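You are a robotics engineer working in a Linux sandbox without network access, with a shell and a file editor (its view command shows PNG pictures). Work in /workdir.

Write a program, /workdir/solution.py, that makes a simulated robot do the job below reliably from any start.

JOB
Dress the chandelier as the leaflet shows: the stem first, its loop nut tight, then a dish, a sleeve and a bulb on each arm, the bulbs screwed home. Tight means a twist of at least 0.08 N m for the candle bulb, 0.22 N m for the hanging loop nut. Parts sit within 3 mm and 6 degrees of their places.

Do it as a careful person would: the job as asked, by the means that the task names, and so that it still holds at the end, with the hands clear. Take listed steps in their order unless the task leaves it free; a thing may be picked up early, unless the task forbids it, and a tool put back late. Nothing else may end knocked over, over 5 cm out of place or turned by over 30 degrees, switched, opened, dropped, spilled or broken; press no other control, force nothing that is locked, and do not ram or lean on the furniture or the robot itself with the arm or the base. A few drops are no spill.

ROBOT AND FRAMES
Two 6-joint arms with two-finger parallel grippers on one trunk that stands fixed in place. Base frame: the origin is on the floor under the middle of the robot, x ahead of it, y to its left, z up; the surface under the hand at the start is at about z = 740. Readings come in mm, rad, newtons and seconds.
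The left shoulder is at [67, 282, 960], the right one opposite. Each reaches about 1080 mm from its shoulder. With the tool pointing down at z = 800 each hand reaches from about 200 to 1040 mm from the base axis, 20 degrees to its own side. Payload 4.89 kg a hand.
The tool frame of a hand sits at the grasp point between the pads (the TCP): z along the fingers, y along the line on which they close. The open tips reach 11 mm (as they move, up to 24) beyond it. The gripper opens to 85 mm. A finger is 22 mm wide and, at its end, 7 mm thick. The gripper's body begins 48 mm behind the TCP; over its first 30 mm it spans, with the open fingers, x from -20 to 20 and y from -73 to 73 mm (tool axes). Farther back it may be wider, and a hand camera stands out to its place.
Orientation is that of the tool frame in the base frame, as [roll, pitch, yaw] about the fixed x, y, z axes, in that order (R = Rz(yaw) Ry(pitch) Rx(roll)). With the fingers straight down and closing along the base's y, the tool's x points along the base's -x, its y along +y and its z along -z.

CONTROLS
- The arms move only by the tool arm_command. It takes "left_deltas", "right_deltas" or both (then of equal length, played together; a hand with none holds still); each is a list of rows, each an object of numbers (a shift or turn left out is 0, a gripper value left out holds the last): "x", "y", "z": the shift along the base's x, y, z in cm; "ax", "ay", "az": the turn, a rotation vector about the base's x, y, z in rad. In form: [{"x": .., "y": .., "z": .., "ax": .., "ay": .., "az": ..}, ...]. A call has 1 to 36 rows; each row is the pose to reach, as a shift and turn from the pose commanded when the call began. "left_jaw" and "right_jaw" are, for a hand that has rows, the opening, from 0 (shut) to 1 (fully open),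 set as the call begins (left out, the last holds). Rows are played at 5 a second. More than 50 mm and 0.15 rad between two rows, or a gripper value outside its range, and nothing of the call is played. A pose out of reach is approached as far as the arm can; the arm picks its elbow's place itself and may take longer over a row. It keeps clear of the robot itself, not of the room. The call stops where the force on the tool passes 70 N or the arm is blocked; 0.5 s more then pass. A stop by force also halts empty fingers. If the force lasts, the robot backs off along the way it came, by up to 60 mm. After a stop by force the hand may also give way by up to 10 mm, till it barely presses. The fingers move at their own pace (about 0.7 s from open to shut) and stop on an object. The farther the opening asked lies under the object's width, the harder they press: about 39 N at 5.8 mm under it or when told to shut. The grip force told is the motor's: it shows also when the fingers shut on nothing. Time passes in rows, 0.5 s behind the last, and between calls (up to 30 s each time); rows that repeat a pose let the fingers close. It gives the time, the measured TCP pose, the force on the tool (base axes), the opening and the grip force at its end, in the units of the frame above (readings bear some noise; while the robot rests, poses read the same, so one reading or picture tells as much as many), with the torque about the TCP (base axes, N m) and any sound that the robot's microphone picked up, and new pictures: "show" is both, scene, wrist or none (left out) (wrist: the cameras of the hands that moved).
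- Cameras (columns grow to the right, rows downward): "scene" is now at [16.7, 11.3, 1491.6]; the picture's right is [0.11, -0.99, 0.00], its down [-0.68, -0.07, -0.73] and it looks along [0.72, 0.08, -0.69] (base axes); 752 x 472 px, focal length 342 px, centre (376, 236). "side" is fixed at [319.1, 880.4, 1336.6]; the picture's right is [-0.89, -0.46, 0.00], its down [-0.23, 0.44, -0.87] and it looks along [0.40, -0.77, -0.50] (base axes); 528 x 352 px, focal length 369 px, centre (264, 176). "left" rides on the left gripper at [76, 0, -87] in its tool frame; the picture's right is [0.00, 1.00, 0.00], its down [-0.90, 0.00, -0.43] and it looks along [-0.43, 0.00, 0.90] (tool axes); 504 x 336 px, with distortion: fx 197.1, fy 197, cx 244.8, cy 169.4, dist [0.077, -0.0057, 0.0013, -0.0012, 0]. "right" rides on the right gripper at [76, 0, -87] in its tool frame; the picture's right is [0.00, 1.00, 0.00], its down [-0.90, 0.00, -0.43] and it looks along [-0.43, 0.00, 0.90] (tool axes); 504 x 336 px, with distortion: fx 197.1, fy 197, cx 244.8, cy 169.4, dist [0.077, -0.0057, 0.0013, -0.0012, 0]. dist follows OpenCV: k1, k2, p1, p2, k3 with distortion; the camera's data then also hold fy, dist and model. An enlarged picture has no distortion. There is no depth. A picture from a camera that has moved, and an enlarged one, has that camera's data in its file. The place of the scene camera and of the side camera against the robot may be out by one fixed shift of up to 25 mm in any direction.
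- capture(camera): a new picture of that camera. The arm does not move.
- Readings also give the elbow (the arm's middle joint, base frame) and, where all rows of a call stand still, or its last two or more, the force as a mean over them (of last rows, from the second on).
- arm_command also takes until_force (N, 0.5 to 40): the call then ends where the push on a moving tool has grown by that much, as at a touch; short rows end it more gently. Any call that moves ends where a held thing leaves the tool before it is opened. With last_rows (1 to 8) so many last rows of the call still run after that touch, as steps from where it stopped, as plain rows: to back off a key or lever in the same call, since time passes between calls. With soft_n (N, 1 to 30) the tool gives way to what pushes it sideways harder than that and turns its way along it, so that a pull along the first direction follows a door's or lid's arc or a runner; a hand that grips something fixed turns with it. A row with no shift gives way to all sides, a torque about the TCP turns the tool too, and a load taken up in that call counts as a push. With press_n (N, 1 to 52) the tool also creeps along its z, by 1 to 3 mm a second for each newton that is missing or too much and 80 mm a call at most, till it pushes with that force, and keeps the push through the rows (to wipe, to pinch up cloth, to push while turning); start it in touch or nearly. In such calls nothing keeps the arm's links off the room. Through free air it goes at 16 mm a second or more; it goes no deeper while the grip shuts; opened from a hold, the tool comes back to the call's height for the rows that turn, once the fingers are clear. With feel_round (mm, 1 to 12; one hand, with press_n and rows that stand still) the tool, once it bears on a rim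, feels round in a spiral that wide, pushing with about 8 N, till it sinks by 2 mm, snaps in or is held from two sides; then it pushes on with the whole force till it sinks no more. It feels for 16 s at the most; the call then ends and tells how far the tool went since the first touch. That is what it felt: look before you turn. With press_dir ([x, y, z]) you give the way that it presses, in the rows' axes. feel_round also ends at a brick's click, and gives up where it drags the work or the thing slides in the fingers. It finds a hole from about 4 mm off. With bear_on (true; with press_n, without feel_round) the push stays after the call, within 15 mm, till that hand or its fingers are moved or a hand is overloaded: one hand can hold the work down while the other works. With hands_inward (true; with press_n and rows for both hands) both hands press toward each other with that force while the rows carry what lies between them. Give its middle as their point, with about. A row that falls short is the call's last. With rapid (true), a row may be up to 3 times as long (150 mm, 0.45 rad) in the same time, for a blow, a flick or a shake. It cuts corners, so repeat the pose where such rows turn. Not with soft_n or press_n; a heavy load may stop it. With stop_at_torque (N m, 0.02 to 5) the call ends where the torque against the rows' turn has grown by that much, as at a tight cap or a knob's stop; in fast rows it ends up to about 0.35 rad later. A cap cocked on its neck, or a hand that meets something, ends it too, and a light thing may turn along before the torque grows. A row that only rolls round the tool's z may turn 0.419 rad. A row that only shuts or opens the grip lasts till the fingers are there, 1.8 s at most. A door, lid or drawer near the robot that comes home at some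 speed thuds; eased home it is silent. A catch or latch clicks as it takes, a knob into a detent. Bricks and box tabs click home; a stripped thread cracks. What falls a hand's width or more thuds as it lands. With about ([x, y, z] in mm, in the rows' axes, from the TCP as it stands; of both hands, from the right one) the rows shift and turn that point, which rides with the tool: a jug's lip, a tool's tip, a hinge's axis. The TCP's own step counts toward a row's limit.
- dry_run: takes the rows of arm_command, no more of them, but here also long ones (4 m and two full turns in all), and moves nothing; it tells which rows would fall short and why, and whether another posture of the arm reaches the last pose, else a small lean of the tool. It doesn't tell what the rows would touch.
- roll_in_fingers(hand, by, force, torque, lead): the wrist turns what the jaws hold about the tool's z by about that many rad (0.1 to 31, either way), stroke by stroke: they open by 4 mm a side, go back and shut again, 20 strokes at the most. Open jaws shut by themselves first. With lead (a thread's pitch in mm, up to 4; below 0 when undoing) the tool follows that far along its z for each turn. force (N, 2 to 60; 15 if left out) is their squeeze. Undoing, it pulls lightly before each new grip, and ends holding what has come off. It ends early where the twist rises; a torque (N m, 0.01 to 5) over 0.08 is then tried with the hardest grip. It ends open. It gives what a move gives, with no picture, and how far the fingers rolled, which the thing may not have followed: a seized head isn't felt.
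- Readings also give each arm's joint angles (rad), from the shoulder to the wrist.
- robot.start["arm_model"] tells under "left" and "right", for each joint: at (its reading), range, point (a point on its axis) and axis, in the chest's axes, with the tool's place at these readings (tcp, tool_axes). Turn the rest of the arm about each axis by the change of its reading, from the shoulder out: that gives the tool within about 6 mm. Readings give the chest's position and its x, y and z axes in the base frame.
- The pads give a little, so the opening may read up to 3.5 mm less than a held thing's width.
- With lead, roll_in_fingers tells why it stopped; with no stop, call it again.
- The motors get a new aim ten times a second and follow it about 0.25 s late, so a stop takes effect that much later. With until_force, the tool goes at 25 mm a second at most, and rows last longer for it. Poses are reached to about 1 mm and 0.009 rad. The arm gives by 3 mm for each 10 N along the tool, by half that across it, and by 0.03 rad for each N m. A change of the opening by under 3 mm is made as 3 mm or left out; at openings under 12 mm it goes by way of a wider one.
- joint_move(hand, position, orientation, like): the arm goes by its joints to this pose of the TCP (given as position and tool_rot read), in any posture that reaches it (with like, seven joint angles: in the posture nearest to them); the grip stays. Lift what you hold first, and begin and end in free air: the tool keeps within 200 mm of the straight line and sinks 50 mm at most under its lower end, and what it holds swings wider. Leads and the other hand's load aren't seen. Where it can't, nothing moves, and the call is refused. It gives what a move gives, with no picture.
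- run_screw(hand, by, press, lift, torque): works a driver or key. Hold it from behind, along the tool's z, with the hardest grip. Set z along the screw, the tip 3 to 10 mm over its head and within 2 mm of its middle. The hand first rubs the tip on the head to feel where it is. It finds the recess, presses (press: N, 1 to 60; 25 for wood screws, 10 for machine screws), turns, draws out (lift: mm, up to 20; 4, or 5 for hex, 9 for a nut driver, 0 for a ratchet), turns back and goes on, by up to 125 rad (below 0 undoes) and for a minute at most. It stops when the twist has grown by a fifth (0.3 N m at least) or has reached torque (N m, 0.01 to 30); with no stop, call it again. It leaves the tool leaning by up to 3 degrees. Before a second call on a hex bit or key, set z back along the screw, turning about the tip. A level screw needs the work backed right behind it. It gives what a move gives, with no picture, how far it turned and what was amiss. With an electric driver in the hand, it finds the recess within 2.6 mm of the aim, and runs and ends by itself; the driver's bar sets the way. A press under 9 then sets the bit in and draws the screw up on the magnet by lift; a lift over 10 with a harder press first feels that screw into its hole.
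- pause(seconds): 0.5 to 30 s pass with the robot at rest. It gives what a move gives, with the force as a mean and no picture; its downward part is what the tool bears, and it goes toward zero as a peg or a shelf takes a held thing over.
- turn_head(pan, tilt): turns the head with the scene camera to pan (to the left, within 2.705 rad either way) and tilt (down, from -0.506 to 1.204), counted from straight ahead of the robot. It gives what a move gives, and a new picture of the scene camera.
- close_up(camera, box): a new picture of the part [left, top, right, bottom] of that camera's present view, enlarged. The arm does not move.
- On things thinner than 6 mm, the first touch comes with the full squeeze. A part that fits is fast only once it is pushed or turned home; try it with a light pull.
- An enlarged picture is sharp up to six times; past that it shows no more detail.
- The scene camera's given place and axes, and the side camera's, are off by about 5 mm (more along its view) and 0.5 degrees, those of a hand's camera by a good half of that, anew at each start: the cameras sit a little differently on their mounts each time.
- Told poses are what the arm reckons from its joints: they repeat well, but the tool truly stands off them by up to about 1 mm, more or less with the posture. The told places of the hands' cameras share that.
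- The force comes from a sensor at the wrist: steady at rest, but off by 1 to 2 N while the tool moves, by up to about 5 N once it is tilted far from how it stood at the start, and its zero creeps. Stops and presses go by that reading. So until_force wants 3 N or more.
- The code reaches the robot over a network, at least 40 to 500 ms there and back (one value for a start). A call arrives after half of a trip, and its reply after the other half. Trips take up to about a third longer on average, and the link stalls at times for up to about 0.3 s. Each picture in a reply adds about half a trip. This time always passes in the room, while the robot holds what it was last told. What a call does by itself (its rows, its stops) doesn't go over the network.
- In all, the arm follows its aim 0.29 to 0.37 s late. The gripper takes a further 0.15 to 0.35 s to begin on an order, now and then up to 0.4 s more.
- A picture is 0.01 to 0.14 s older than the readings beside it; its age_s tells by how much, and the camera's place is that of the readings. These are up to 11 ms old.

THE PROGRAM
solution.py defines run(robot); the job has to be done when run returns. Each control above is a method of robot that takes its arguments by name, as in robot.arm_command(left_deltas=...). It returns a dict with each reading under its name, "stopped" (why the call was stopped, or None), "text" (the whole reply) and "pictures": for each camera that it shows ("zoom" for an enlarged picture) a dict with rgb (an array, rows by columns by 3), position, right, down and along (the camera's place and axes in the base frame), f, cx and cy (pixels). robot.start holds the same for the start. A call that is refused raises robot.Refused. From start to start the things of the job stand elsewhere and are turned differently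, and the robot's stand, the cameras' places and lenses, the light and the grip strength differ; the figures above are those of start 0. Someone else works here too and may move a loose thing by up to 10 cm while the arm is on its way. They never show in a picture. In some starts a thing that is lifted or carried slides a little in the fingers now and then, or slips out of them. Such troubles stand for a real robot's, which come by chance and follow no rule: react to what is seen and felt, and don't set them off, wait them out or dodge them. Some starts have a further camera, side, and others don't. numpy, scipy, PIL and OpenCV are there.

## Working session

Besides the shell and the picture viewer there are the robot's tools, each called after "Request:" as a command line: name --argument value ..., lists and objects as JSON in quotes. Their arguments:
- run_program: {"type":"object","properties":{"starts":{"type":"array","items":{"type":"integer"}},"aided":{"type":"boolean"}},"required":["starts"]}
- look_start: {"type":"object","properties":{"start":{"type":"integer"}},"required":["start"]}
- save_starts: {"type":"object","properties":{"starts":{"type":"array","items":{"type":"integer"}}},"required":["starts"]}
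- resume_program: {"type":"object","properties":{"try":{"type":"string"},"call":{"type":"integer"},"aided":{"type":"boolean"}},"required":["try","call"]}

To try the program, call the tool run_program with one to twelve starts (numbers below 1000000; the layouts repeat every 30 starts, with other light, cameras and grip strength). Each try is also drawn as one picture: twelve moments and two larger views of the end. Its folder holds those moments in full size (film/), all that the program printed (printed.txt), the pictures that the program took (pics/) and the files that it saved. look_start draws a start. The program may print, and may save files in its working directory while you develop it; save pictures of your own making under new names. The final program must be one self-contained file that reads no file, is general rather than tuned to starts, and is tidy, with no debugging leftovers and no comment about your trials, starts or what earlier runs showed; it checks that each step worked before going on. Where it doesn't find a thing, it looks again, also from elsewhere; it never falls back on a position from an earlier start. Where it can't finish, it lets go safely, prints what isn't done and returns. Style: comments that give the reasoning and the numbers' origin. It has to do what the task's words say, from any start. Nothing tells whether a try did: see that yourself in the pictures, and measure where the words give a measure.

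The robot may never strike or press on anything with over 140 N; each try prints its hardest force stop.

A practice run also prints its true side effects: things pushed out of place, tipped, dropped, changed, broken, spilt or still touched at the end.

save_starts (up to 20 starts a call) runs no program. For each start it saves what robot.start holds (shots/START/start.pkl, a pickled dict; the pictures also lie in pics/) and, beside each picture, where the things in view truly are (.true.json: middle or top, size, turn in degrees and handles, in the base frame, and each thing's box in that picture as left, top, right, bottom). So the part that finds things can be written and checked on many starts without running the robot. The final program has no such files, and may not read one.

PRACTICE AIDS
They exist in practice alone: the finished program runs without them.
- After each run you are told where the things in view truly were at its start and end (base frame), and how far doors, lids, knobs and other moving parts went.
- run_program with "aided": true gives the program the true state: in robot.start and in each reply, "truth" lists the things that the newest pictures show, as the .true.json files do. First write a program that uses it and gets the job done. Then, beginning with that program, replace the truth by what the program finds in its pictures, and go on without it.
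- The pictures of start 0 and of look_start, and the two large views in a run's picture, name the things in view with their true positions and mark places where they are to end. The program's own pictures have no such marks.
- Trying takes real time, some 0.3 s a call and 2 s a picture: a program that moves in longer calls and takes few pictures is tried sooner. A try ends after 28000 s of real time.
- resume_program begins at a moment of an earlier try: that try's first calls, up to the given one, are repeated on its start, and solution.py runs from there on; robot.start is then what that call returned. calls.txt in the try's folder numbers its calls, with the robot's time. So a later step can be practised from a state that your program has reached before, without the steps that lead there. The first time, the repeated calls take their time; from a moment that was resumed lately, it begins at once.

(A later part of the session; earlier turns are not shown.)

```bash
cd /workdir && cat src/b_vision.py
```

```text
# ---------------------------------------------------------------------------
# Seeing. A thing is found by the colours on either side of its outline and measured by its edges.
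# ---------------------------------------------------------------------------

def section_map(section, scale=5):
    """The section as a bitmap, a little shrunk so that a ray may graze the surface."""
    bitmap = np.zeros((scale * 200, scale * 40), np.uint8)
    cv2.fillPoly(bitmap, [np.round(scale * (section + [0, 10])).astype(np.int32)], 1)
    return cv2.erode(bitmap, np.ones((3, 3), np.uint8)) > 0


SECTION_MAPS = {kind: section_map(section) for kind, section in SECTIONS.items()}


def inside(thing, points):
    found = False
    for piece in thing.pieces():
        relative = points - piece.foot
        height = relative @ piece.axis
        radius = np.sqrt(np.maximum((relative ** 2).sum(-1) - height ** 2, 0))
        rows, columns = np.clip(5 * height + 50.5, 0, 999), np.clip(5 * radius + 0.5, 0, 199)
        found = found | SECTION_MAPS[piece.kind][rows.astype(int), columns.astype(int)]
    return found


def outline(thing, eye, count=48):
    """Points on the visible edges, their normals across the line of sight, and the mm of silhouette that each stands for."""
    points, tangents, outward, lengths = [], [], [], []
    for piece in thing.pieces():
        section = SECTIONS[piece.kind]
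        side = np.roll(section, -1, 0) - section
        normal = unit(np.c_[side[:, 1], -side[:, 0]])
        eye_height = (eye - piece.foot) @ piece.axis
        toward = eye - piece.at(eye_height) + 1e-6
        eye_radius = np.linalg.norm(toward)
        axes = np.array([toward / eye_radius, np.cross(piece.axis, toward / eye_radius), piece.axis])

        def turned(flat, angle):
            return np.c_[flat[:, 0] * np.cos(angle), flat[:, 0] * np.sin(angle), flat[:, 1]] @ axes

        # A circle of the shape shows where one of its two faces turns away, or where they meet sharply.
        angles = (np.arange(count) + 0.5) * 2 * np.pi / count
        bias = (normal * ([0, eye_height] - section)).sum(1)
        facing = np.outer(normal[:, 0] * eye_radius, np.cos(angles)) + bias[:, None] > 0
        before, earlier = np.roll(facing, 1, 0), np.roll(normal, 1, 0)
        sharp = (normal * earlier).sum(1) < 0.3
        corner, step = np.nonzero(((facing != before) | (facing & sharp[:, None])) & (section[:, :1] > 0))
        points.append(piece.foot + turned(section[corner], angles[step]))
        tangents.append(np.cross(piece.axis, turned(section[corner], angles[step])))
        outward.append(turned((normal + earlier)[corner], angles[step]))
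        lengths.append(section[corner, 0] * 2 * np.pi / count)
        # A face shows along the two lines on which it turns away.
        for face in np.nonzero((np.abs(bias) < np.abs(normal[:, 0]) * eye_radius) & (section[:, 0] + side[:, 0] > 0))[0]:
            shares = np.arange(1.5, np.linalg.norm(side[face]), 3.0)[:, None] / np.linalg.norm(side[face])
            for angle in np.arccos(-bias[face] / (normal[face, 0] * eye_radius)) * np.array([-1, 1]):
                points.append(piece.foot + turned(section[face] + shares * side[face], angle))
                tangents.append(turned(side[face] + 0 * shares, angle))
                outward.append(turned(normal[face] + 0 * shares, angle))
                lengths.append(np.full(len(shares), 3.0))
    points, tangents, outward, lengths = map(np.concatenate, (points, tangents, outward, lengths))
    sight = unit(eye - points)
    normals = unit(np.cross(tangents, sight))
    normals *= np.where((normals * outward).sum(1) < 0, -1, 1)[:, None]
    along = np.arange(1.0, 1.2 * max(HEIGHT[thing.kind], 50), 1.0)[:, None, None]
    seen = ~inside(thing, points + along * sight).any(0)
    points, normals, sight = points[seen], normals[seen], sight[seen]
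    free = ~inside(thing, points + normals + np.r_[-along[::2], along[::2]] * sight).any(0)
    return points, normals, lengths[seen] * free


def ramp(value, low, high):
    return np.clip((value - low) / (high - low), 0, 1)


def grid(reach, step):
    ticks = step * np.arange(-round(reach / step), round(reach / step) + 1)
    return np.stack(np.meshgrid(ticks, ticks, [0.0]), -1)[:, :, 0]


class View:
    """One enlarged picture of a hand's camera (those have no distortion)."""

    def __init__(self, picture, tool_position, tool_axes, opening, mount):
        self.focal, self.centre = picture['f'], np.array([picture['cx'], picture['cy']]) - 0.5
        self.told = np.array(picture['position']), np.array([picture[way] for way in ('right', 'down', 'along')])
        self.tool_axes = tool_axes
        self.correct(mount)
        rgb = cv2.GaussianBlur(picture['rgb'].astype('f4'), (0, 0), 0.9)
        red, green, blue = cv2.split(rgb)
        self.tones = np.dstack([green, 2.5 * (green - blue), 2.5 * (red - green)])
        # Ratios of the channels do not change with shade, and against the bench's own they lose the colour cast.
        logs = np.log(np.dstack([green + 6, (green + 6) / (blue + 6), (red + 6) / (green + 6)]))
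        wooden = (np.abs(logs[..., 1] - 0.32) < 0.17) & (logs[..., 2] > 0.06) & (green > 50)
        light, yellow, warm = cv2.split(logs - np.median(logs[wooden | ~wooden.any()], 0))
        lit = ramp(light, -1.1, -0.7)
        self.colours = {
            'brass': ramp(yellow, 0.12, 0.3),
            'blue': ramp(yellow, -0.36, -0.46),
            'white': ramp(yellow + warm, -0.15, -0.28) * ramp(yellow, -0.48, -0.38) * lit,
            'cream': ramp(warm, 0.01, -0.09) * ramp(np.abs(yellow), 0.25, 0.18) * lit,
            'black': (1 - lit) * ramp(np.abs(yellow + 0.2), 0.45, 0.3)}
        self.colours['wood'] = 1 - np.maximum.reduce(list(self.colours.values()))
        self.clear = np.ones(green.shape, 'f4')
        balls = hand_balls(opening)
        self.hide(np.c_[tool_position + balls[:, :3] @ tool_axes.T, balls[:, 3] + 1][balls[:, 0] < 40])

    def correct(self, mount):
        """The camera sits off its told place by mount: a shift and a turn in the tool's axes."""
        self.eye = self.told[0] + self.tool_axes @ mount[:3]
        self.axes = Rotation.from_rotvec(self.tool_axes @ mount[3:]).apply(self.told[1])

    def depth(self, points):
        return np.maximum((points - self.eye) @ self.axes[2], 1.0)

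    def project(self, points):
        return self.centre + self.focal * ((points - self.eye) @ self.axes[:2].T) / self.depth(points)[..., None]

    def sample(self, image, points):
        """The image's values where these points (rows, columns, 3) are seen; 0 outside of it."""
        return cv2.remap(image, self.project(points).astype('f4'), None, cv2.INTER_LINEAR)

    def hide(self, balls):
        depth = self.depth(balls[:, :3])
        for (u, v), size in zip(self.project(balls[:, :3])[depth > 30], (self.focal * balls[:, 3] / depth)[depth > 30]):
            cv2.circle(self.clear, (round(u), round(v)), round(size), 0, -1)

    def overlap(self, thing, other):
        """Whether two readings claim the same patch of the picture."""
        apart = np.cross(thing.core()[:, None] - other.core(), unit(thing.middle - self.eye))
        return np.linalg.norm(apart, axis=-1).min() < max(RADIUS[thing.kind], RADIUS[other.kind])

    def match(self, thing, shifts=np.zeros((1, 3))):
        """For the thing moved by each shift: how well its colour ends at its outline (0 to 1), and the share in view."""
        points, normals, lengths = outline(thing, self.eye, 32)
        lengths *= (points - thing.foot) @ thing.axis >= COLOURED_FROM.get(thing.kind, -1)
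        used = lengths > 0
        if not used.any():
            return np.zeros((2, len(shifts)))
        points, probe, weights = points[used] + shifts[:, None], 1.8 * normals[used], lengths[used] / lengths.sum()
        colour, seen = self.colours[COLOUR[thing.kind]], weights * self.sample(self.clear, points + probe)
        within, beyond = self.sample(colour, points - probe), self.sample(colour, points + probe)
        ground = 0.7 + 0.3 * self.sample(self.colours['wood'], points + probe)
        good = (seen * ramp(within - beyond, 0.05, 0.6) * ground).sum(1)
        if thing.kind == 'bulb':  # from above only its hole tells a bead from a bulb
            good *= 0.5 + 0.5 * self.sample(colour, thing.at(np.arange(35, 85, 6)[:, None]) + shifts[:, None]).min(1)
        return good / np.maximum(seen.sum(1), 0.6), seen.sum(1)

    def edges(self, thing, reach):
        """For each point of the outline, how far outward the picture's nearest clear edge lies, and its weight."""
        points, normals, _ = outline(thing, self.eye)
        pixel = np.median(self.depth(points)) / self.focal
        offsets = np.arange(-round(2 * reach / pixel) - 4, round(2 * reach / pixel) + 5) * pixel / 2
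        lines = points[:, None] + offsets[:, None] * normals[:, None]
        tones = self.sample(self.tones, lines)
        slope = np.linalg.norm(tones[:, 4:] - tones[:, :-4], axis=2) / (tones[..., 0].mean(1, keepdims=True) + 25)
        offsets = offsets[2:-2]
        peaks = slope * (slope == ndimage.maximum_filter1d(slope, 3, 1))
        peaks[:, [0, -1]] = 0
        best = np.clip((np.sqrt(peaks) / (1 + (offsets / reach) ** 2)).argmax(1), 1, len(offsets) - 2)
        left, peak, right = (slope[np.arange(len(best)), best + i] for i in (-1, 0, 1))
        offset = offsets[best] + np.clip((right - left) / (2 * peak - left - right + 1e-6), -1, 1) * pixel / 4
        within = self.sample(np.ones_like(self.clear), lines[:, [0, -1]]).min(1) > 0.99
        return points, normals, offset, ramp(peak, 0.04, 0.2) * within * (peak >= np.maximum(left, right))

    def contrast(self, thing, probe, shifts=np.zeros((1, 3))):
        """For the thing moved by each shift, how much the picture changes across its edges."""
        points, normals, _ = outline(thing, self.eye, 32)
        within, beyond = (self.sample(self.tones, points + shifts[:, None] + way * probe * normals) for way in (-1, 1))
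        change = np.linalg.norm(within - beyond, axis=2) / (within[..., 0] + beyond[..., 0] + 50)
        return np.sqrt(np.minimum(change, 0.3)).mean(1)

    def fit(self, thing, reach=3.0, lift=0.0, lean=0.0, between=None):
        """Move the thing onto its edges, by up to reach, though hardly along the line of jaws that it is between.

        It may also rise by about lift (mm), lean by about lean (degrees) and turn about the upright.
        """
        pixel = self.depth(thing.at(HEIGHT[thing.kind])) / self.focal
        # Rims that lie within one another would trap a plain descent, so the whole reach is tried first.
        fine = max(0.5, pixel)
        shifts = grid(reach, fine).reshape(-1, 3)
        if between is not None:
            shifts = shifts[np.abs(shifts @ between) < 2]
        for _ in range(1 if thing.upright else 2):
            # So are some bearings of a lying thing, and every way in which the nut's ring may face.
            options = [thing.turned(turn * UP, thing.middle) for turn in ((0,) if thing.upright else (-8, -4, 0, 4, 8))]
            contrasts = np.array([self.contrast(option, fine, shifts) for option in options])
            option, shift = np.unravel_index(contrasts.argmax(), contrasts.shape)
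            thing = replace(options[option], foot=options[option].foot + shifts[shift])
            if thing.kind == 'nut':
                thing = max((thing.turned(turn * thing.axis, thing.foot) for turn in range(-90, 90, 5 if thing.upright else 10)),
                            key=lambda turned: self.contrast(turned, 2 * fine)[0])
        slack = np.array([50, 50, lift + 1e-3, *np.radians([lean + 1e-3, lean + 1e-3, 8])])
        moved = np.zeros(6)
        first = max(1.2 + lean / 5 if thing.upright else 2.5, 2 * pixel)
        for reach in np.geomspace(first, max(0.7, 1.5 * pixel), 5):
            points, normals, offset, weight = self.edges(thing, reach)
            pivot = thing.at(GRIP_HEIGHT.get(thing.kind, 0))
            rows = np.c_[normals, np.cross(points - pivot, normals)]
            step = np.zeros(6)
            for _ in range(4):
                agree = weight / (1 + ((offset - rows @ step) / (0.4 * reach)) ** 2) ** 2
                step = np.linalg.solve(rows.T * agree @ rows + np.diag(slack ** -2.0),
                                       rows.T @ (agree * offset) - moved / slack ** 2)
            moved += step
            thing = thing.turned(np.degrees(step[3:]), pivot)
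            thing.foot += step[:3]
        thing.score = float(np.mean(weight * (np.abs(offset - rows @ step) < 0.7 * reach)))
        return thing

    def search(self, thing, reach, step):
        """The likely places for the thing within reach of where it is, at the same height, best first."""
        shifts = grid(reach, step)
        # Only where its colour fills a good part of its width is the outline worth trying; a sleeve may show only its rim.
        core, (span, share) = thing.at(HEIGHT[thing.kind] * 0.6), (2.6, 0.08) if thing.kind == 'sleeve' else (1.4, 0.3)
        width = int(span * RADIUS[thing.kind] * self.focal / (self.eye[2] - core[2])) + 1
        likely = self.sample(cv2.blur(self.colours[COLOUR[thing.kind]] * self.clear, (width, width)), core + shifts) > share
        scores = np.zeros(likely.shape)
        cells = np.round(shifts[..., :2] / 30) @ [1000, 1]
        for cell in np.unique(cells[likely]):
            here = likely & (cells == cell)
            middle = shifts[here].mean(0)
            scores[here] = self.match(replace(thing, foot=thing.foot + middle), shifts[here] - middle)[0]
        peaks = (scores == ndimage.maximum_filter(scores, round(20 / step))) & (scores > 0.3)
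        found = []
        for shift in shifts[peaks]:
            fitted = self.fit(replace(thing, foot=thing.foot + shift), step, lift=1.0, lean=3.0 * (not thing.upright))
            fitted.score = self.match(fitted)[0][0] * (0.5 + 0.5 * fitted.score)
            found.append(fitted)
        return sorted(found, key=lambda thing: -thing.score)
```

```bash
cd /workdir && cat src/c_bench.py
```

```text
# ---------------------------------------------------------------------------
# What is known of the bench, and the looks that keep it up to date.
# ---------------------------------------------------------------------------

PARTS = {'collar': 1, 'vase': 1, 'bead': 1, 'crown': 1, 'nut': 1, 'dish': 5, 'sleeve': 5, 'bulb': 5}
# Where a hand (here the left one) looks from. At the first it is also out of the other's way.
LOOKOUTS = [(640, 400, 1060, -10, 30), (680, 170, 1080, -25, 30), (800, 420, 1040, -20, 40), (600, 300, 1000, -75, 35),
            (640, 520, 1060, -15, 40)]


class Bench:
    def __init__(self, robot):
        self.hands = [Hand(robot, 'left'), Hand(robot, 'right')]
        self.frame = None
        self.loose, self.fitted, self.racks = [], [], {}
        self.places = []  # where parts stood at first, which makes them safe places to set one down
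        self.fallen = set()  # the kinds of which one may be lying

    def posts(self, but=None, near=None, coloured=False):
        """Cylinders round all that is known, or only round what could be taken for a loose part."""
        if not self.frame:
            return np.zeros((0, 5))
        things = [self.frame.rod(), *map(self.frame.socket, range(5)), *self.fitted]
        if not coloured:
            things += [thing for thing in self.loose if not but or np.linalg.norm(thing.middle - but.middle) > 12]
        posts = self.frame.posts() + [post for thing in things for post in thing.posts()]
        if not coloured:
            posts += self.frame.surroundings()
            posts += [post for kind, seats in self.racks.items() for post in slab(seats, 25, TABLE + RACK_TOP[kind])]
        posts = np.array(posts)
        return posts if near is None else posts[np.linalg.norm(posts[:, :2] - near[:2], axis=1) > 3]

    def lookout(self, hand, number=0):
        return np.array(LOOKOUTS[number], float) * [1, hand.side, 1, hand.side, 1]

    def go(self, hand, goal, opening=None, **options):
        """Move through free air; the other hand first goes to wait on its own side."""
        other = self.hands[hand is self.hands[0]]
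        if np.linalg.norm(other.pose - self.lookout(other)) > 10:
            other.move(*other.route(self.lookout(other), self.posts(), other.opening))
        way = hand.route(goal, self.posts(), max(hand.opening, opening or 0))
        stopped = hand.move(*way, opening=opening, **options)
        if not stopped and 4 < np.linalg.norm(hand.position - goal[:3]) < 40:
            log('SHORT', goal, hand.position)
            stopped = hand.move(goal, step=15)
        if stopped or np.linalg.norm(hand.position - goal[:3]) > 4:
            log('SHORT', goal, way, hand.position, hand.read('joint angles'))
            raise Trouble(f'the {hand.name} hand did not get to its place: {stopped}')

    def survey(self, hand, number):
        self.go(hand, self.lookout(hand, number), FULL_OPENING)
        return hand.look(shifted(hand.pose, TABLE - hand.pose[2], 150)[:3], 1.4)

    def find_frame(self):
        """Look from one place after another till the ball shows with sockets round it."""
        views = []
        for number, hand in itertools.product(range(len(LOOKOUTS)), self.hands):
            views.append(self.survey(hand, number))
            if len(views) < 3:
                continue
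            best = 1.5, None  # three sockets' worth
            for view in views[-3:]:
                for ball in view.search(Thing('ball', np.r_[view.eye[:2], TABLE + BALL_FOOT]), 500, 4.0)[:3]:
                    for yaw in np.arange(-36, 36, 1.5):
                        frame = Frame(np.r_[ball.foot[:2], TABLE], yaw)
                        score = sum(view.match(frame.socket(arm))[0][0] for arm in range(5))
                        best = max(best, (score, frame), key=lambda option: option[0])
            if best[1]:
                self.frame = best[1]
                return views
        raise Trouble('the chandelier frame was not found')

    def calibrate(self, views):
        """Sockets seen from several sides give the frame's place and how each camera sits on its hand."""
        def misses(values):
            frame, mounts = Frame(np.r_[values[:2], TABLE], values[2]), values[3:].reshape(2, 6)
            # A camera sits a few mm and a third of a degree off; a sighting is good to about half a millimetre.
            errors = list((mounts / [4, 4, 6, 0.005, 0.005, 0.005]).ravel())
            for index, view, arm, pixel in sightings:
                view.correct(mounts[index])
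                top = frame.socket(arm).at(HEIGHT['socket'])
                errors += list((view.project(top) - pixel) * view.depth(top) / view.focal / 0.5)
            return errors

        values = np.r_[self.frame.base[:2], self.frame.yaw, np.zeros(12)]
        for reach in (10, 2):
            sightings = []
            for (index, view), arm in itertools.product(views, range(5)):
                socket = view.fit(self.frame.socket(arm), reach)
                if socket.score > 0.5 and view.match(socket)[1][0] > 0.7:
                    sightings.append((index, view, arm, view.project(socket.at(HEIGHT['socket']))))
            if min(sum(sighting[0] == index for sighting in sightings) for index in (0, 1)) < 6:
                raise Trouble('too few sockets were seen to measure the frame')
            result = optimize.least_squares(misses, values, x_scale='jac', loss='soft_l1')
            values = result.x
            self.frame = Frame(np.r_[values[:2], TABLE], values[2])
        for hand, mount in zip(self.hands, values[3:].reshape(2, 6)):
            hand.mount = mount
        log('calib', self.frame.base, self.frame.yaw, [hand.mount * [1, 1, 1, 57, 57, 57] for hand in self.hands], len(sightings), 'rms', np.std(result.fun[12:]) * .5)

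    def circle_frame(self):
        views = []
        for (index, hand), azimuth in itertools.product(enumerate(self.hands), (36, 68, 100)):
            self.go(hand, shifted(np.r_[self.frame.rod().at(HEIGHT['rod']), -hand.side * azimuth, 35], 55, -70), FULL_OPENING)
            views.append((index, hand.look(self.frame.rod().foot, 1.33)))
        return views

    def measure(self):
        views = self.find_frame()
        self.calibrate(self.circle_frame())
        for view, hand in zip(views, itertools.cycle(self.hands)):
            view.correct(hand.mount)
            self.note(view, view.eye, 500)
        self.places = [thing.foot.copy() for thing in self.loose if thing.kind not in RACK_FOOT]
        log('parts', self.loose)

    def unseen(self, kind):
        return PARTS[kind] - sum(thing.kind == kind for thing in self.loose + self.fitted)

    def sightings(self, view, middle, reach):
        """The parts that this view shows within reach of a point; of several readings of one patch, the best."""
        view.hide(np.array([(x, y, z, radius + 2) for x, y, radius, bottom, top in self.posts(coloured=True)
                            for z in np.linspace(bottom, top, int((top - bottom) / 8) + 1)]))
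        kinds = [kind for kind, count in PARTS.items() if count > sum(thing.kind == kind for thing in self.fitted)]
        readings = [thing for kind in kinds for guess in resting(kind, middle, kind in self.fallen)
                    for thing in view.search(guess, reach, 3.0) if self.borne(thing, guess.lowest > TABLE + 2)]
        for thing in readings:  # of so many ways to lie one may fit by chance, so a new one has to fit better
            if not thing.upright and not any(thing.like(other) for other in self.loose):
                thing.score *= 0.85
        found = []
        for thing in sorted(readings, key=lambda thing: -thing.score):
            if thing.score > 0.4 and not any(view.overlap(thing, other) for other in found):
                found.append(thing)
        return found

    def borne(self, thing, raised):
        """Whether there is a rack under a part that is read as raised, and none under one that is read as on the bench."""
        if thing.kind not in self.racks:
            return True
        within = cv2.pointPolygonTest(board(self.racks[thing.kind], 25), tuple(thing.middle[:2].tolist()), True)
        return within > -8 if raised else within < 8

    def note(self, view, middle, reach):
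        """Bring the list of loose parts up to date with this view. Returns those that it has shown anew."""
        found = self.sightings(view, middle, reach)
        for thing in self.loose:
            if np.abs(thing.middle - middle)[:2].max() < reach - 10:
                score, seen = np.ravel(view.match(thing))
                # What this view shows well is judged by it alone.
                thing.score *= 1.0 if seen < 0.85 else 0.5 * (score > 0.15)
        known, self.loose = self.loose + found, []
        for thing in sorted(known, key=lambda thing: -thing.score):
            apart = all(np.linalg.norm((thing.middle - other.middle)[:2]) > 0.8 * (RADIUS[thing.kind] + RADIUS[other.kind])
                        for other in self.loose)
            if thing.score > 0 and self.unseen(thing.kind) and apart:
                self.loose.append(thing)
        for kind, foot in RACK_FOOT.items():
            seats = [thing.foot for thing in self.loose
                     if thing.kind == kind and thing.upright and thing.foot[2] > TABLE + foot - 3]
            if len(seats) >= max(3, len(self.racks.get(kind, ()))) and kind not in self.fallen:
                self.racks[kind] = seats
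        return [thing for thing in found if thing in self.loose]

    def inspect(self, place):
        """Look down on a place from as close as is safe."""
        hands = sorted(self.hands, key=lambda hand: -hand.side * (place - self.frame.base)[1])
        for hand, height, back, azimuth in itertools.product(hands, (190, 250, 310), (10, 80, 150), (20, 60, -15)):
            pose = shifted(np.r_[place[:2], TABLE + height, -hand.side * azimuth, 35], 0, -back)
            if hand.room(pose[None, None], self.posts(), FULL_OPENING, spare=20)[0] > 25:
                self.go(hand, pose, FULL_OPENING)
                view = hand.look(np.r_[place[:2], TABLE], 1.1)
                found = self.note(view, place, 220)
                log('inspect', view.number, found)
                return

    def seek(self, kind, place=None):
        """Look for a part that is not where it was, first round that place and then over the whole bench."""
        self.fallen.add(kind)
        if place is not None:
            self.inspect(place)
        for number, hand in itertools.product(range(len(LOOKOUTS)), self.hands):
            if not self.unseen(kind):
                break
            view = self.survey(hand, number)
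            found = self.note(view, view.eye, 500)
            log('seek', view.number, [thing for thing in found if thing.kind == kind])
```

```bash
cd /workdir && cat src/d_job.py
```

```text
# ---------------------------------------------------------------------------
# The job.
# ---------------------------------------------------------------------------

# The leaflet's order. The far arm (number 0) comes first, while nothing stands in the way to it.
STEPS = ([(kind, None) for kind in ('collar', 'vase', 'bead', 'crown', 'nut')]
         + list(itertools.product(('dish', 'sleeve', 'bulb'), (0, 1, 4, 2, 3))))
# Where each part's foot ends, over the bench. The stem's parts stack up from the ball.
SEAT = {'collar': 80, 'vase': 95, 'bead': 150, 'crown': 185, 'nut': 200, 'dish': 80, 'sleeve': 84, 'bulb': 129.5}
HOVER = 75.0  # the hand and what it holds travel over the tallest loose part


@dataclass(frozen=True)
class Thread:
    pitch: float
    travel: float  # from where the part rests on its thread to where it binds
    grip: float  # the TCP's height over the part's foot while it is turned
    torque: float  # N m; well over what is asked, since the sensor is only good to about 0.05


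# A bulb is turned by its belly, the nut by the flat sides of its ring, with the fingertips just over its body.
THREADS = {'nut': Thread(1.5, 5.8, 50.0, 0.36), 'bulb': Thread(2.8, 8.2, 54.0, 0.25)}
TURNING_OPENING = 46.0  # lets the jaws swing back round a bulb or the ring with 6 mm to spare


@dataclass
class Pick:
    merit: float = -99.0  # the least gap in mm, up to 12, less a little for what is awkward
    hand: Hand = None
    thing: Thing = None
    grip: np.ndarray = None
    hover: np.ndarray = None


def best_of(picks):
    return max(picks, key=lambda pick: pick.merit)


def gripped(thing, position, axes):
    """The part in the tool's frame once the jaws have shut on it, which centres and squares it between them."""
    load, height = load_of(thing, position, axes), GRIP_HEIGHT[thing.kind]
    axis = unit(load.axis * [1, 0, 1])
    return replace(load, foot=load.at(height) * [1, 0, 1] - height * axis, axis=axis)


def beside(entry, share=1.0):
    """Back from the pose in which a part enters its place, so far that the camera sees the two apart."""
    return shifted(entry, 16, -share * (52 + 2 * max(entry[4] - 45, 0)))


class Job(Bench):
    def __init__(self, robot):
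        super().__init__(robot)
        self.pick = None  # how the part in hand was taken

    # -- choosing how to take a part and how to bring it

    def bringing(self, hand, load, target):
        """The azimuth from which a held part is best lowered onto the rod or a socket, and the room that it leaves."""
        kind, top = load.kind, target.at(HEIGHT[target.kind])
        lowest = top[2] - self.depth(kind, target)
        heights = np.r_[np.linspace(lowest, top[2], 5), top[2] + 20]
        ways = np.stack([carrying(load, np.r_[top[:2], height], hand.azimuths) for height in heights], 1)
        ways = np.concatenate([ways, [[beside(entry, share) for share in (0.5, 1.0)] for entry in ways[:, 4]]], 1)
        room = hand.room(ways, self.posts(), 2 * RADIUS[kind] + 12)
        others = hand.room(ways, self.posts(near=top), 2 * RADIUS[kind] + 12)
        # Of the azimuths that leave enough room, one in the midst of others that do, and with the wrist not wound up.
        merit = np.where(room > 0, np.minimum(np.minimum(others, room + 8), 12) - 3 * (np.abs(hand.azimuths) > 150), -99)
        best = np.argmax(merit + ndimage.uniform_filter1d(np.clip(others, 0, 25), 5) / 8 - 0.01 * np.abs(hand.azimuths))
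        return hand.azimuths[best], merit[best]

    def gap(self, pick, spare=8.0):
        """The least room on the way down to a grip and on the way up with the part."""
        hand, thing, width = pick.hand, pick.thing, 2 * RADIUS[pick.thing.kind]
        way, posts = between([pick.grip, pick.hover], 10)[None], self.posts(but=thing)
        gap = min(12, hand.room(way, posts, width + 14, spare=spare)[0],
                  hand.room(way, np.array(thing.posts()), width + 14, spare=spare)[0] + 8)
        if thing.kind in RACK_FOOT and thing.upright:
            return gap
        load = gripped(thing, pick.grip[:3], tool_axes(pick.grip))
        return min(gap, hand.room(way[:, 1:], posts, width, load, spare)[0] + 2)

    def taking(self, hand, thing, tilt, any_way=False):
        """The best grip at this tilt. Under an arm of the frame the hand comes and goes on a slant."""
        azimuths = hand.azimuths
        askew = np.zeros(len(azimuths))
        if not thing.upright:
            # The jaws close across it, with its top on the camera's side; from 20 degrees off they still square it.
            along = np.cos(np.radians(azimuths - bearing(thing.axis)))
            askew = np.degrees(np.arccos(np.abs(along) if any_way else along))
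            azimuths, askew = azimuths[askew < 20], askew[askew < 20]
        elif thing.kind == 'nut':  # its ring is wider than its body, so the ring must lie along the pads
            azimuths = azimuths[np.abs(heading(azimuths) @ thing.ring) > 0.8]
            askew = askew[:len(azimuths)]
        grips = np.array([grip_pose(thing, azimuth, tilt) for azimuth in azimuths])
        room = hand.room(grips[:, None], self.posts(but=thing), 2 * RADIUS[thing.kind] + 14)
        slants = [(0, 0)]
        if not (thing.kind in RACK_FOOT and thing.upright):
            slants += [(-30, 0), (30, 0), (-60, 0), (0, 25), (0, -25), (-40, 25), (-40, -25)]
        best = Pick()
        order = np.argsort(0.01 * np.abs(azimuths) + 0.4 * askew - np.minimum(room, 15))[:8]
        for index, (ahead, aside) in itertools.product(order, slants):
            grip, cost = grips[index], 0.03 * np.hypot(ahead, aside) + 0.4 * max(askew[index] - 2.5, 0)
            if min(room[index], 12) - cost > best.merit:
                hover = shifted(grip, HOVER, ahead) + np.r_[aside * heading(grip[3] + 90), 0, 0]
                pick = Pick(0.0, hand, thing, grip, hover)
                best = best_of([best, replace(pick, merit=self.gap(pick) - cost)])
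        return best

    def plan(self, thing, target):
        """The best grip with which a part can be both taken and put on. A lying one is tipped upright on the way."""
        ends = [thing] + [thing.flipped()] * (thing.kind in LIKE_ENDS and not thing.upright)
        best = Pick()
        for hand, end, tilt in itertools.product(self.hands, ends, (35, 40, 30, 45, 25, 50) if thing.upright else range(45, 76, 5)):
            # At 35 to 40 degrees the camera looks straight down through the held part; the nearer hand comes first.
            cost = 0.15 * abs(tilt - 37) + 2 * (hand.side * (thing.foot - self.frame.base)[1] < 0)
            if 12 - cost > best.merit:
                pick = self.taking(hand, end, tilt - np.degrees(np.arctan2(np.hypot(*end.axis[:2]), end.axis[2])))
                if pick.merit - cost > best.merit:
                    cost += 2 * (abs(pick.grip[3]) > 150)  # the hand would have to turn round and back
                    room = self.bringing(hand, gripped(end, pick.grip[:3], tool_axes(pick.grip)), target)[1]
                    best = best_of([best, replace(pick, merit=min(pick.merit, room) - cost)])
        return best

    # -- taking

    def take(self, kind, target):
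        """Get a part of this kind into a hand, held so that it can be put on the target."""
        for _ in range(8):
            if not any(thing.kind == kind for thing in self.loose):
                self.seek(kind)
            elif not any(thing.kind == kind and thing.upright for thing in self.loose):
                self.inspect(next(thing.middle for thing in self.loose if thing.kind == kind))  # it may have rolled on
            things = [thing for thing in self.loose if thing.kind == kind]
            if not things:
                raise Trouble(f'no {kind} was found')
            pick = Pick()
            for thing in sorted(things, key=lambda thing: (not thing.upright, thing.foot[0])):
                if pick.merit < 7:
                    pick = best_of([pick, self.plan(thing, target)])
            if pick.merit < -3:
                self.move_out(things, target)
            elif self.grasp(pick):
                return pick.hand
        raise Trouble(f'the {kind} could not be taken')

    def grasp(self, pick):
        """Carry out a pick, unless a last look from right above it calls for a new plan."""
        hand, thing, kind = pick.hand, pick.thing, pick.thing.kind
        log('plan', thing, hand.name, pick.grip[3:], (pick.hover - pick.grip)[:2], pick.merit)
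        self.go(hand, pick.hover, 2 * RADIUS[kind] + 14)
        for other in filter(thing.like, self.loose):
            other.score = 0.0  # it has to show anew
        view = hand.look(thing.at(GRIP_HEIGHT[kind]), 1.5)
        seen = next(filter(thing.like, self.note(view, thing.middle, 140)), None)
        if not seen:
            log('not there', view.number, [other for other in self.loose if other.kind == kind])
            if self.unseen(kind):
                self.seek(kind, thing.middle)
            return False
        shift = (seen.middle - thing.middle) * [1, 1, 0]
        pick = replace(pick, thing=replace(thing, foot=thing.foot + shift, ring=seen.ring),
                       grip=pick.grip + np.r_[shift, 0, 0], hover=pick.hover + np.r_[shift, 0, 0])
        ring = kind != 'nut' or not thing.upright or abs(heading(pick.grip[3]) @ seen.ring) > 0.68
        if not ring or self.gap(pick, spare=2.0) < min(pick.merit - 3, 2):
            log('anew', view.number, seen, ring, self.gap(pick, spare=2.0))
            return False
        # The force reading wanders while the hand moves; what is really in the way stops it a second time.
        # A lying part may be propped on the edge of a rack, so there the tips may well touch down early.
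        early = pick.grip[2] + (3 if thing.upright else 9)
        if all(hand.move(pick.grip, step=step, until_force=10) and hand.position[2] > early for step in (5, 3)):
            log('met', hand.position - pick.grip[:3], hand.read('wrist_force'), hand.reading['stopped'])
            hand.move(pick.hover, step=15)
            self.fallen.add(kind)
            raise Trouble(f'the fingers met something on their way down to the {kind}')
        hand.play([hand.pose], opening=0)
        log('shut', view.number, seen, hand.position - pick.grip[:3], 'w', hand.opening, hand.read('grip_force'))
        self.loose.remove(seen)
        self.pick, hand.load = pick, gripped(pick.thing, hand.position, hand.axes)
        if hand.has_load():
            hand.move(pick.hover, step=15)
        else:
            hand.move(pick.hover, step=15, opening=2 * RADIUS[kind] + 14, wait=4)
        self.check_load(hand)
        return True

    def check_load(self, hand):
        if not hand.has_load():
            raise Trouble(f'the {hand.load.kind} is not in the fingers')

    def move_out(self, things, target):
        """Take a part in any way and set it down in the open, turned so that it can then be taken properly."""
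        picks = [self.taking(hand, thing, tilt, any_way=True)
                 for thing, tilt, hand in itertools.product(things, (15, 0, 30, -15, 45, -30, 55), self.hands)
                 if not (thing.kind == 'bulb' and thing.upright)]
        log('move out', things, [pick.merit for pick in picks])
        for pick in sorted((pick for pick in picks if pick.merit > -3), key=lambda pick: -pick.merit)[:5]:
            hand, thing = pick.hand, pick.thing
            load = gripped(thing, pick.grip[:3], tool_axes(pick.grip))
            places = sorted(self.places, key=lambda place: np.linalg.norm(place - thing.middle))
            for place, azimuth in itertools.product(places, hand.azimuths[::4]):
                pose = np.r_[place[:2], pick.grip[2] - thing.lowest + TABLE, azimuth, pick.grip[4]]
                way = between([pose, shifted(pose, HOVER)])
                if (hand.room(way[None], self.posts(but=thing), 2 * RADIUS[thing.kind] + 14, load, spare=10)[0] > 6
                        and self.plan(carried(load, pose[:3], tool_axes(pose)), target).merit > 2):
                    return self.grasp(pick) and self.set_down(hand, pose, way[-1])
        self.loose = [thing for thing in self.loose if thing not in things]  # perhaps it was misread
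        self.seek(things[0].kind, things[0].middle)

    def set_down(self, hand, pose, hover):
        self.go(hand, hover)
        hand.move(pose, step=4, until_force=6)
        self.check_load(hand)
        thing = hand.held()
        log('set down', thing, hand.position - pose[:3])
        self.release(hand, hover)
        self.seek(thing.kind, thing.middle)

    def release(self, hand, away):
        hand.move(away, step=25, opening=2 * RADIUS[hand.load.kind] + 12, wait=5)
        hand.load = None

    # -- putting on

    @staticmethod
    def depth(kind, target):
        """How far under the target's top a part's foot is let go."""
        # A threaded part rests on its thread. The rod would meet the camera before the collar is down.
        short = THREADS[kind].travel if kind in THREADS else 8.0 * (kind == 'collar')
        return target.at(HEIGHT[target.kind])[2] - TABLE - SEAT[kind] - short

    def line_up(self, hand, target):
        """The pose that puts the part's foot on the target's top.

        Both are measured in one picture, so that the camera's and the arm's errors cancel.
        """
        kind, top = hand.load.kind, target.at(HEIGHT[target.kind])
        azimuth, room = self.bringing(hand, hand.load, target)
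        entry = carrying(hand.load, top, azimuth)[0]
        self.go(hand, beside(entry))
        self.check_load(hand)
        guess, jaws = hand.held(), hand.axes[:, 1]
        pivot = guess.at(GRIP_HEIGHT[kind])
        view = hand.look((pivot + top) / 2, 2.2)
        # The part may have slid down between the pads or swung about their line; that has to show clearly to count.
        fits = []
        for slide, swing in itertools.product((0, 6, 12), (0, -10, 10)):
            moved = guess.turned(swing * jaws, pivot)
            fitted = view.fit(replace(moved, foot=moved.foot - slide * UP), 8, lift=3, lean=2, between=jaws)
            fits.append((fitted.score - 0.08 * (slide > 0) - 0.12 * (swing != 0), fitted))
        held = max(fits, key=lambda fit: fit[0])[1]
        mark = Thing('tip', top - HEIGHT['tip'] * UP) if target.kind == 'rod' else target
        if kind == 'bulb':  # its socket is hidden in the sleeve
            mark = Thing('sleeve', np.r_[top[:2], TABLE + SEAT['sleeve']])
        seen = view.fit(mark, 2.5)
        log('beside', view.number, 'az', azimuth, room, 'held', held.foot - guess.foot, np.degrees(held.axis[:2]), held.score, fits[0][0], 'target', (seen.foot - mark.foot)[:2], seen.score, 'w', hand.opening)
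        if held.score > 0.4:
            hand.holds(held)
        if seen.score > 0.4:
            top = top + seen.foot - mark.foot
        return carrying(hand.load, top, azimuth)[0]

    def lower(self, hand, entry, depth):
        """Lower the part till it bears on something or is by the depth under the entry pose. Returns how far it got."""
        kind = hand.load.kind
        goal, sunk, felt = shifted(entry, -depth - 6 * (kind != 'collar')), -99.0, False
        hand.move(shifted(entry, 16), step=25)
        while hand.has_load():
            stopped = hand.move(goal, step=2.5 if kind in THREADS else 5, until_force=6, settle=0)
            before, sunk = sunk, entry[2] - hand.position[2]
            log('down', sunk, 'of', depth, (hand.position - entry[:3])[:2], hand.read('wrist_force'), 'w', hand.opening, (stopped or '')[-40:])
            if not stopped or sunk > depth - 3.5:
                break
            if sunk < before + 1.5:  # the force reading wanders, so only a second stop at one height is a real one
                if felt or sunk > 4:
                    break
                felt = True
                hand.play([hand.pose] * 2, press_n=8, feel_round=3, press_dir=[0, 0, -1])
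                log('feel', entry[2] - hand.position[2], (hand.position - entry[:3])[:2], hand.read('wrist_force'), hand.reading['stopped'], hand.reading['text'][:300])
                goal[:2] = hand.position[:2]
        return entry[2] - hand.position[2]

    def put_on(self, kind, target):
        hand, depth = self.take(kind, target), self.depth(kind, target)
        for _ in range(3):
            sunk = self.lower(hand, self.line_up(hand, target), depth)
            seated = hand.has_load() and -3.5 < sunk - depth < 5
            if seated or not hand.has_load():  # one that slips out over its place may well drop onto it
                break
            hand.move(shifted(hand.pose, sunk + 16), step=10)
        else:
            raise Trouble(f'the {kind} does not go on')
        height = SEAT[kind] + (THREADS[kind].travel if kind in THREADS else 0)
        thing = Thing(kind, np.r_[target.foot[:2], TABLE + height], ring=hand.held().ring)
        self.release(hand, shifted(hand.pose, sunk + 25 + 20 * (kind in THREADS)))
        self.fitted.append(thing)
        # Brass shows poorly on brass, so a part that was felt to go all the way down needs less proof.
        self.confirm(hand, thing, 0.2 if seated and kind not in THREADS else 0.42)
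        return thing

    def confirm(self, hand, thing, enough):
        """See that a part is in its place, if need be from a second point of view."""
        pose = hand.pose
        for again in (False, True):
            if again:
                self.go(hand, shifted(pose, 30, -50))
            view = hand.look(thing.middle, 2.8)
            seen = view.fit(thing, 3, lift=4)
            log('after', view.number, seen.foot - thing.foot, seen.score)
            if seen.score > enough:
                thing.ring = seen.ring
                return self.go(hand, pose) if again else None
        self.fitted.remove(thing)
        self.seek(thing.kind, thing.foot)
        raise Trouble(f'the {thing.kind} is not in its place')

    # -- screwing

    @staticmethod
    def turning(thing, azimuth, tilt):
        return np.r_[thing.at(THREADS[thing.kind].grip), azimuth, tilt]

    def best_arc(self, thing):
        """The hand and the tilt that can sweep farthest round the part, with the sweep's first and last azimuth."""
        options = [(0.0, None)]
        for hand, tilt in itertools.product(self.hands, (0, 10, 20, 30, 35, 40, 45, 50)):
            poses = np.array([self.turning(thing, azimuth, tilt) for azimuth in hand.azimuths])
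            ways = np.stack([poses, poses - [0, 0, thing.foot[2] - TABLE - SEAT[thing.kind], 0, 0]], 1)
            # An upright hand turns by its last joint alone; a leaning one by the whole arm, which runs rough when stretched.
            runs, count = ndimage.label(hand.room(ways, self.posts(near=thing.foot), TURNING_OPENING, spare=12 if tilt else 3) > 8)
            if count:
                azimuths = hand.azimuths[runs == 1 + np.argmax(np.bincount(runs)[1:])]
                options.append((np.ptp(azimuths) / (3 if tilt else 1) - tilt / 15, (hand, tilt, azimuths.max(), azimuths.min())))
        arc = max(options, key=lambda option: option[0])[1]
        if not arc:
            raise Trouble(f'there is no room to turn the {thing.kind}')
        return arc

    def sweep(self, hand, thing, tilt, end, step, wait=0, **options):
        """Turn the hand clockwise to this azimuth, sinking with the thread. Returns why it stopped, or None."""
        start, rise = hand.pose[3], thing.foot[2] - TABLE - SEAT[thing.kind]
        turns = np.linspace(0, start - end, max(int(np.ceil((start - end) / step - 0.01)), 1) + 1)
        sinks = np.minimum(THREADS[thing.kind].pitch * turns / 360, rise)
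        rows = [shifted(self.turning(thing, start - turn, tilt), -sink) for turn, sink in zip(turns, sinks)]
        stopped = hand.play(rows[:1] * wait + rows[1:] + rows[-1:], **options)
        turned = start - hand.pose[3]
        thing.foot = thing.foot - np.interp(turned, turns, sinks) * UP
        thing.ring = heading(bearing(thing.ring) - turned)
        return stopped

    def tighten(self, hand, thing, tilt, last):
        """Turn on in small steps till the twist is there. What of it goes as the jaws open is free of the sensor's bias."""
        torque = THREADS[thing.kind].torque
        hand.play([hand.pose] * 4, opening=TURNING_OPENING)
        zero = hand.twist()
        hand.play([hand.pose], opening=0)
        curve = []
        for count in range(30):
            if hand.pose[3] < last - 2 or self.sweep(hand, thing, tilt, hand.pose[3] - 1.5, 1.5):
                break
            twist = hand.twist() - zero
            curve.append(round(100 * twist))
            if twist > torque or count >= 4 and twist < 0.05:
                break
        held = hand.twist()
        hand.play([hand.pose] * 4, opening=TURNING_OPENING)
        log('tighten', curve, 'released', 100 * (held - hand.twist()))
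        return held - hand.twist() > 0.8 * torque

    def screw(self, thing):
        hand, tilt, first, last = self.best_arc(thing)
        log('arc', hand.name, tilt, first, last)
        # Rows may turn by 8.6 degrees, or by 24 if they only roll the tool.
        rest, fast = min(first, last, key=abs), 7.5 if tilt else 23.0
        hover = shifted(self.turning(thing, rest, max(tilt, 20)), 45)
        self.go(hand, hover, TURNING_OPENING + 10)
        self.confirm(hand, thing, 0.3)
        hand.move(self.turning(thing, rest, tilt), step=15)
        # The turn still to go; the last 60 degrees are gone slowly, since a stop takes effect 0.3 s late.
        to_go, tight = 360 * (thing.foot[2] - TABLE - SEAT[thing.kind]) / THREADS[thing.kind].pitch, False
        for _ in range(70):
            start, to_flat = first, (first - bearing(thing.ring) + 10) % 180 - 10
            if thing.kind == 'nut' and to_flat < first - last - 20:
                start -= max(to_flat, 0)
                thing.ring = heading(start)
            hand.move(self.turning(thing, start, tilt), turn=fast, opening=TURNING_OPENING, wait=4)
            stopped = self.sweep(hand, thing, tilt, np.clip(start - to_go + 60, last, start), fast, wait=5, opening=0, stop_at_torque=0.5)
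            if not stopped and hand.pose[3] > last + 3:
                stopped = self.sweep(hand, thing, tilt, last, 1.5, stop_at_torque=0.1)
            gripping = 3 < hand.opening < 2 * RADIUS['bulb'] + 4
            log('stroke', start, hand.pose[3], round(to_go - start + hand.pose[3]), 'w', hand.opening, hand.read('wrist_force'), 100 * hand.twist(), (stopped or '')[:70])
            tight = bool(stopped) and self.tighten(hand, thing, tilt, last)
            to_go -= start - hand.pose[3]
            if tight or not gripping or to_go < -720:
                break
        hand.move(self.turning(thing, rest, tilt), turn=fast, opening=TURNING_OPENING, wait=4)
        hand.move(hover, step=15)
        log('screwed', tight, to_go)
        if not tight or to_go > 270:
            raise Trouble(f'the {thing.kind} binds before it is home' if tight else f'the {thing.kind} does not get tight')

    # -- the whole

    def step(self, kind, arm):
        target = self.frame.rod() if arm is None else self.frame.socket(arm)
        there = [thing for thing in self.fitted if thing.kind == kind and np.allclose(thing.foot[:2], target.foot[:2])]
        thing = there[0] if there else self.put_on(kind, target)
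        if kind in THREADS:
            self.screw(thing)

    def recover(self):
        """Leave the hands empty: put back what is still held, and look for what has been lost."""
        for hand in self.hands:
            if hand.load and hand.has_load():
                self.set_down(hand, self.pick.grip, self.pick.hover)
            elif hand.load:
                kind, hand.load = hand.load.kind, None
                self.seek(kind, hand.position)

    def attempt(self, action, *arguments):
        for left in reversed(range(6)):
            try:
                self.recover()
                return action(*arguments)
            except Trouble as trouble:
                log('TROUBLE', trouble, [(hand.pose, hand.opening, hand.reading['stopped']) for hand in self.hands if hand.load])
                if not left:
                    raise

    def leave(self):
        for hand in self.hands:
            self.go(hand, self.lookout(hand))

    def work(self):
        steps = list(STEPS)
        try:
            self.attempt(self.measure)
            while steps:
                checkpoint(self, '%02d' % (len(STEPS) - len(steps)))
                self.attempt(self.step, *steps[0])
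                del steps[0]
            print('The chandelier is dressed.')
        except Trouble as trouble:
            names = [kind if arm is None else f'{kind} on arm {arm}' for kind, arm in steps]
            print(f'Stopped, since {trouble}. Not done: {", ".join(names)}.')
        try:
            self.attempt(self.leave)
        except Trouble as trouble:
            print(f'The hands are not back at rest, since {trouble}.')
```

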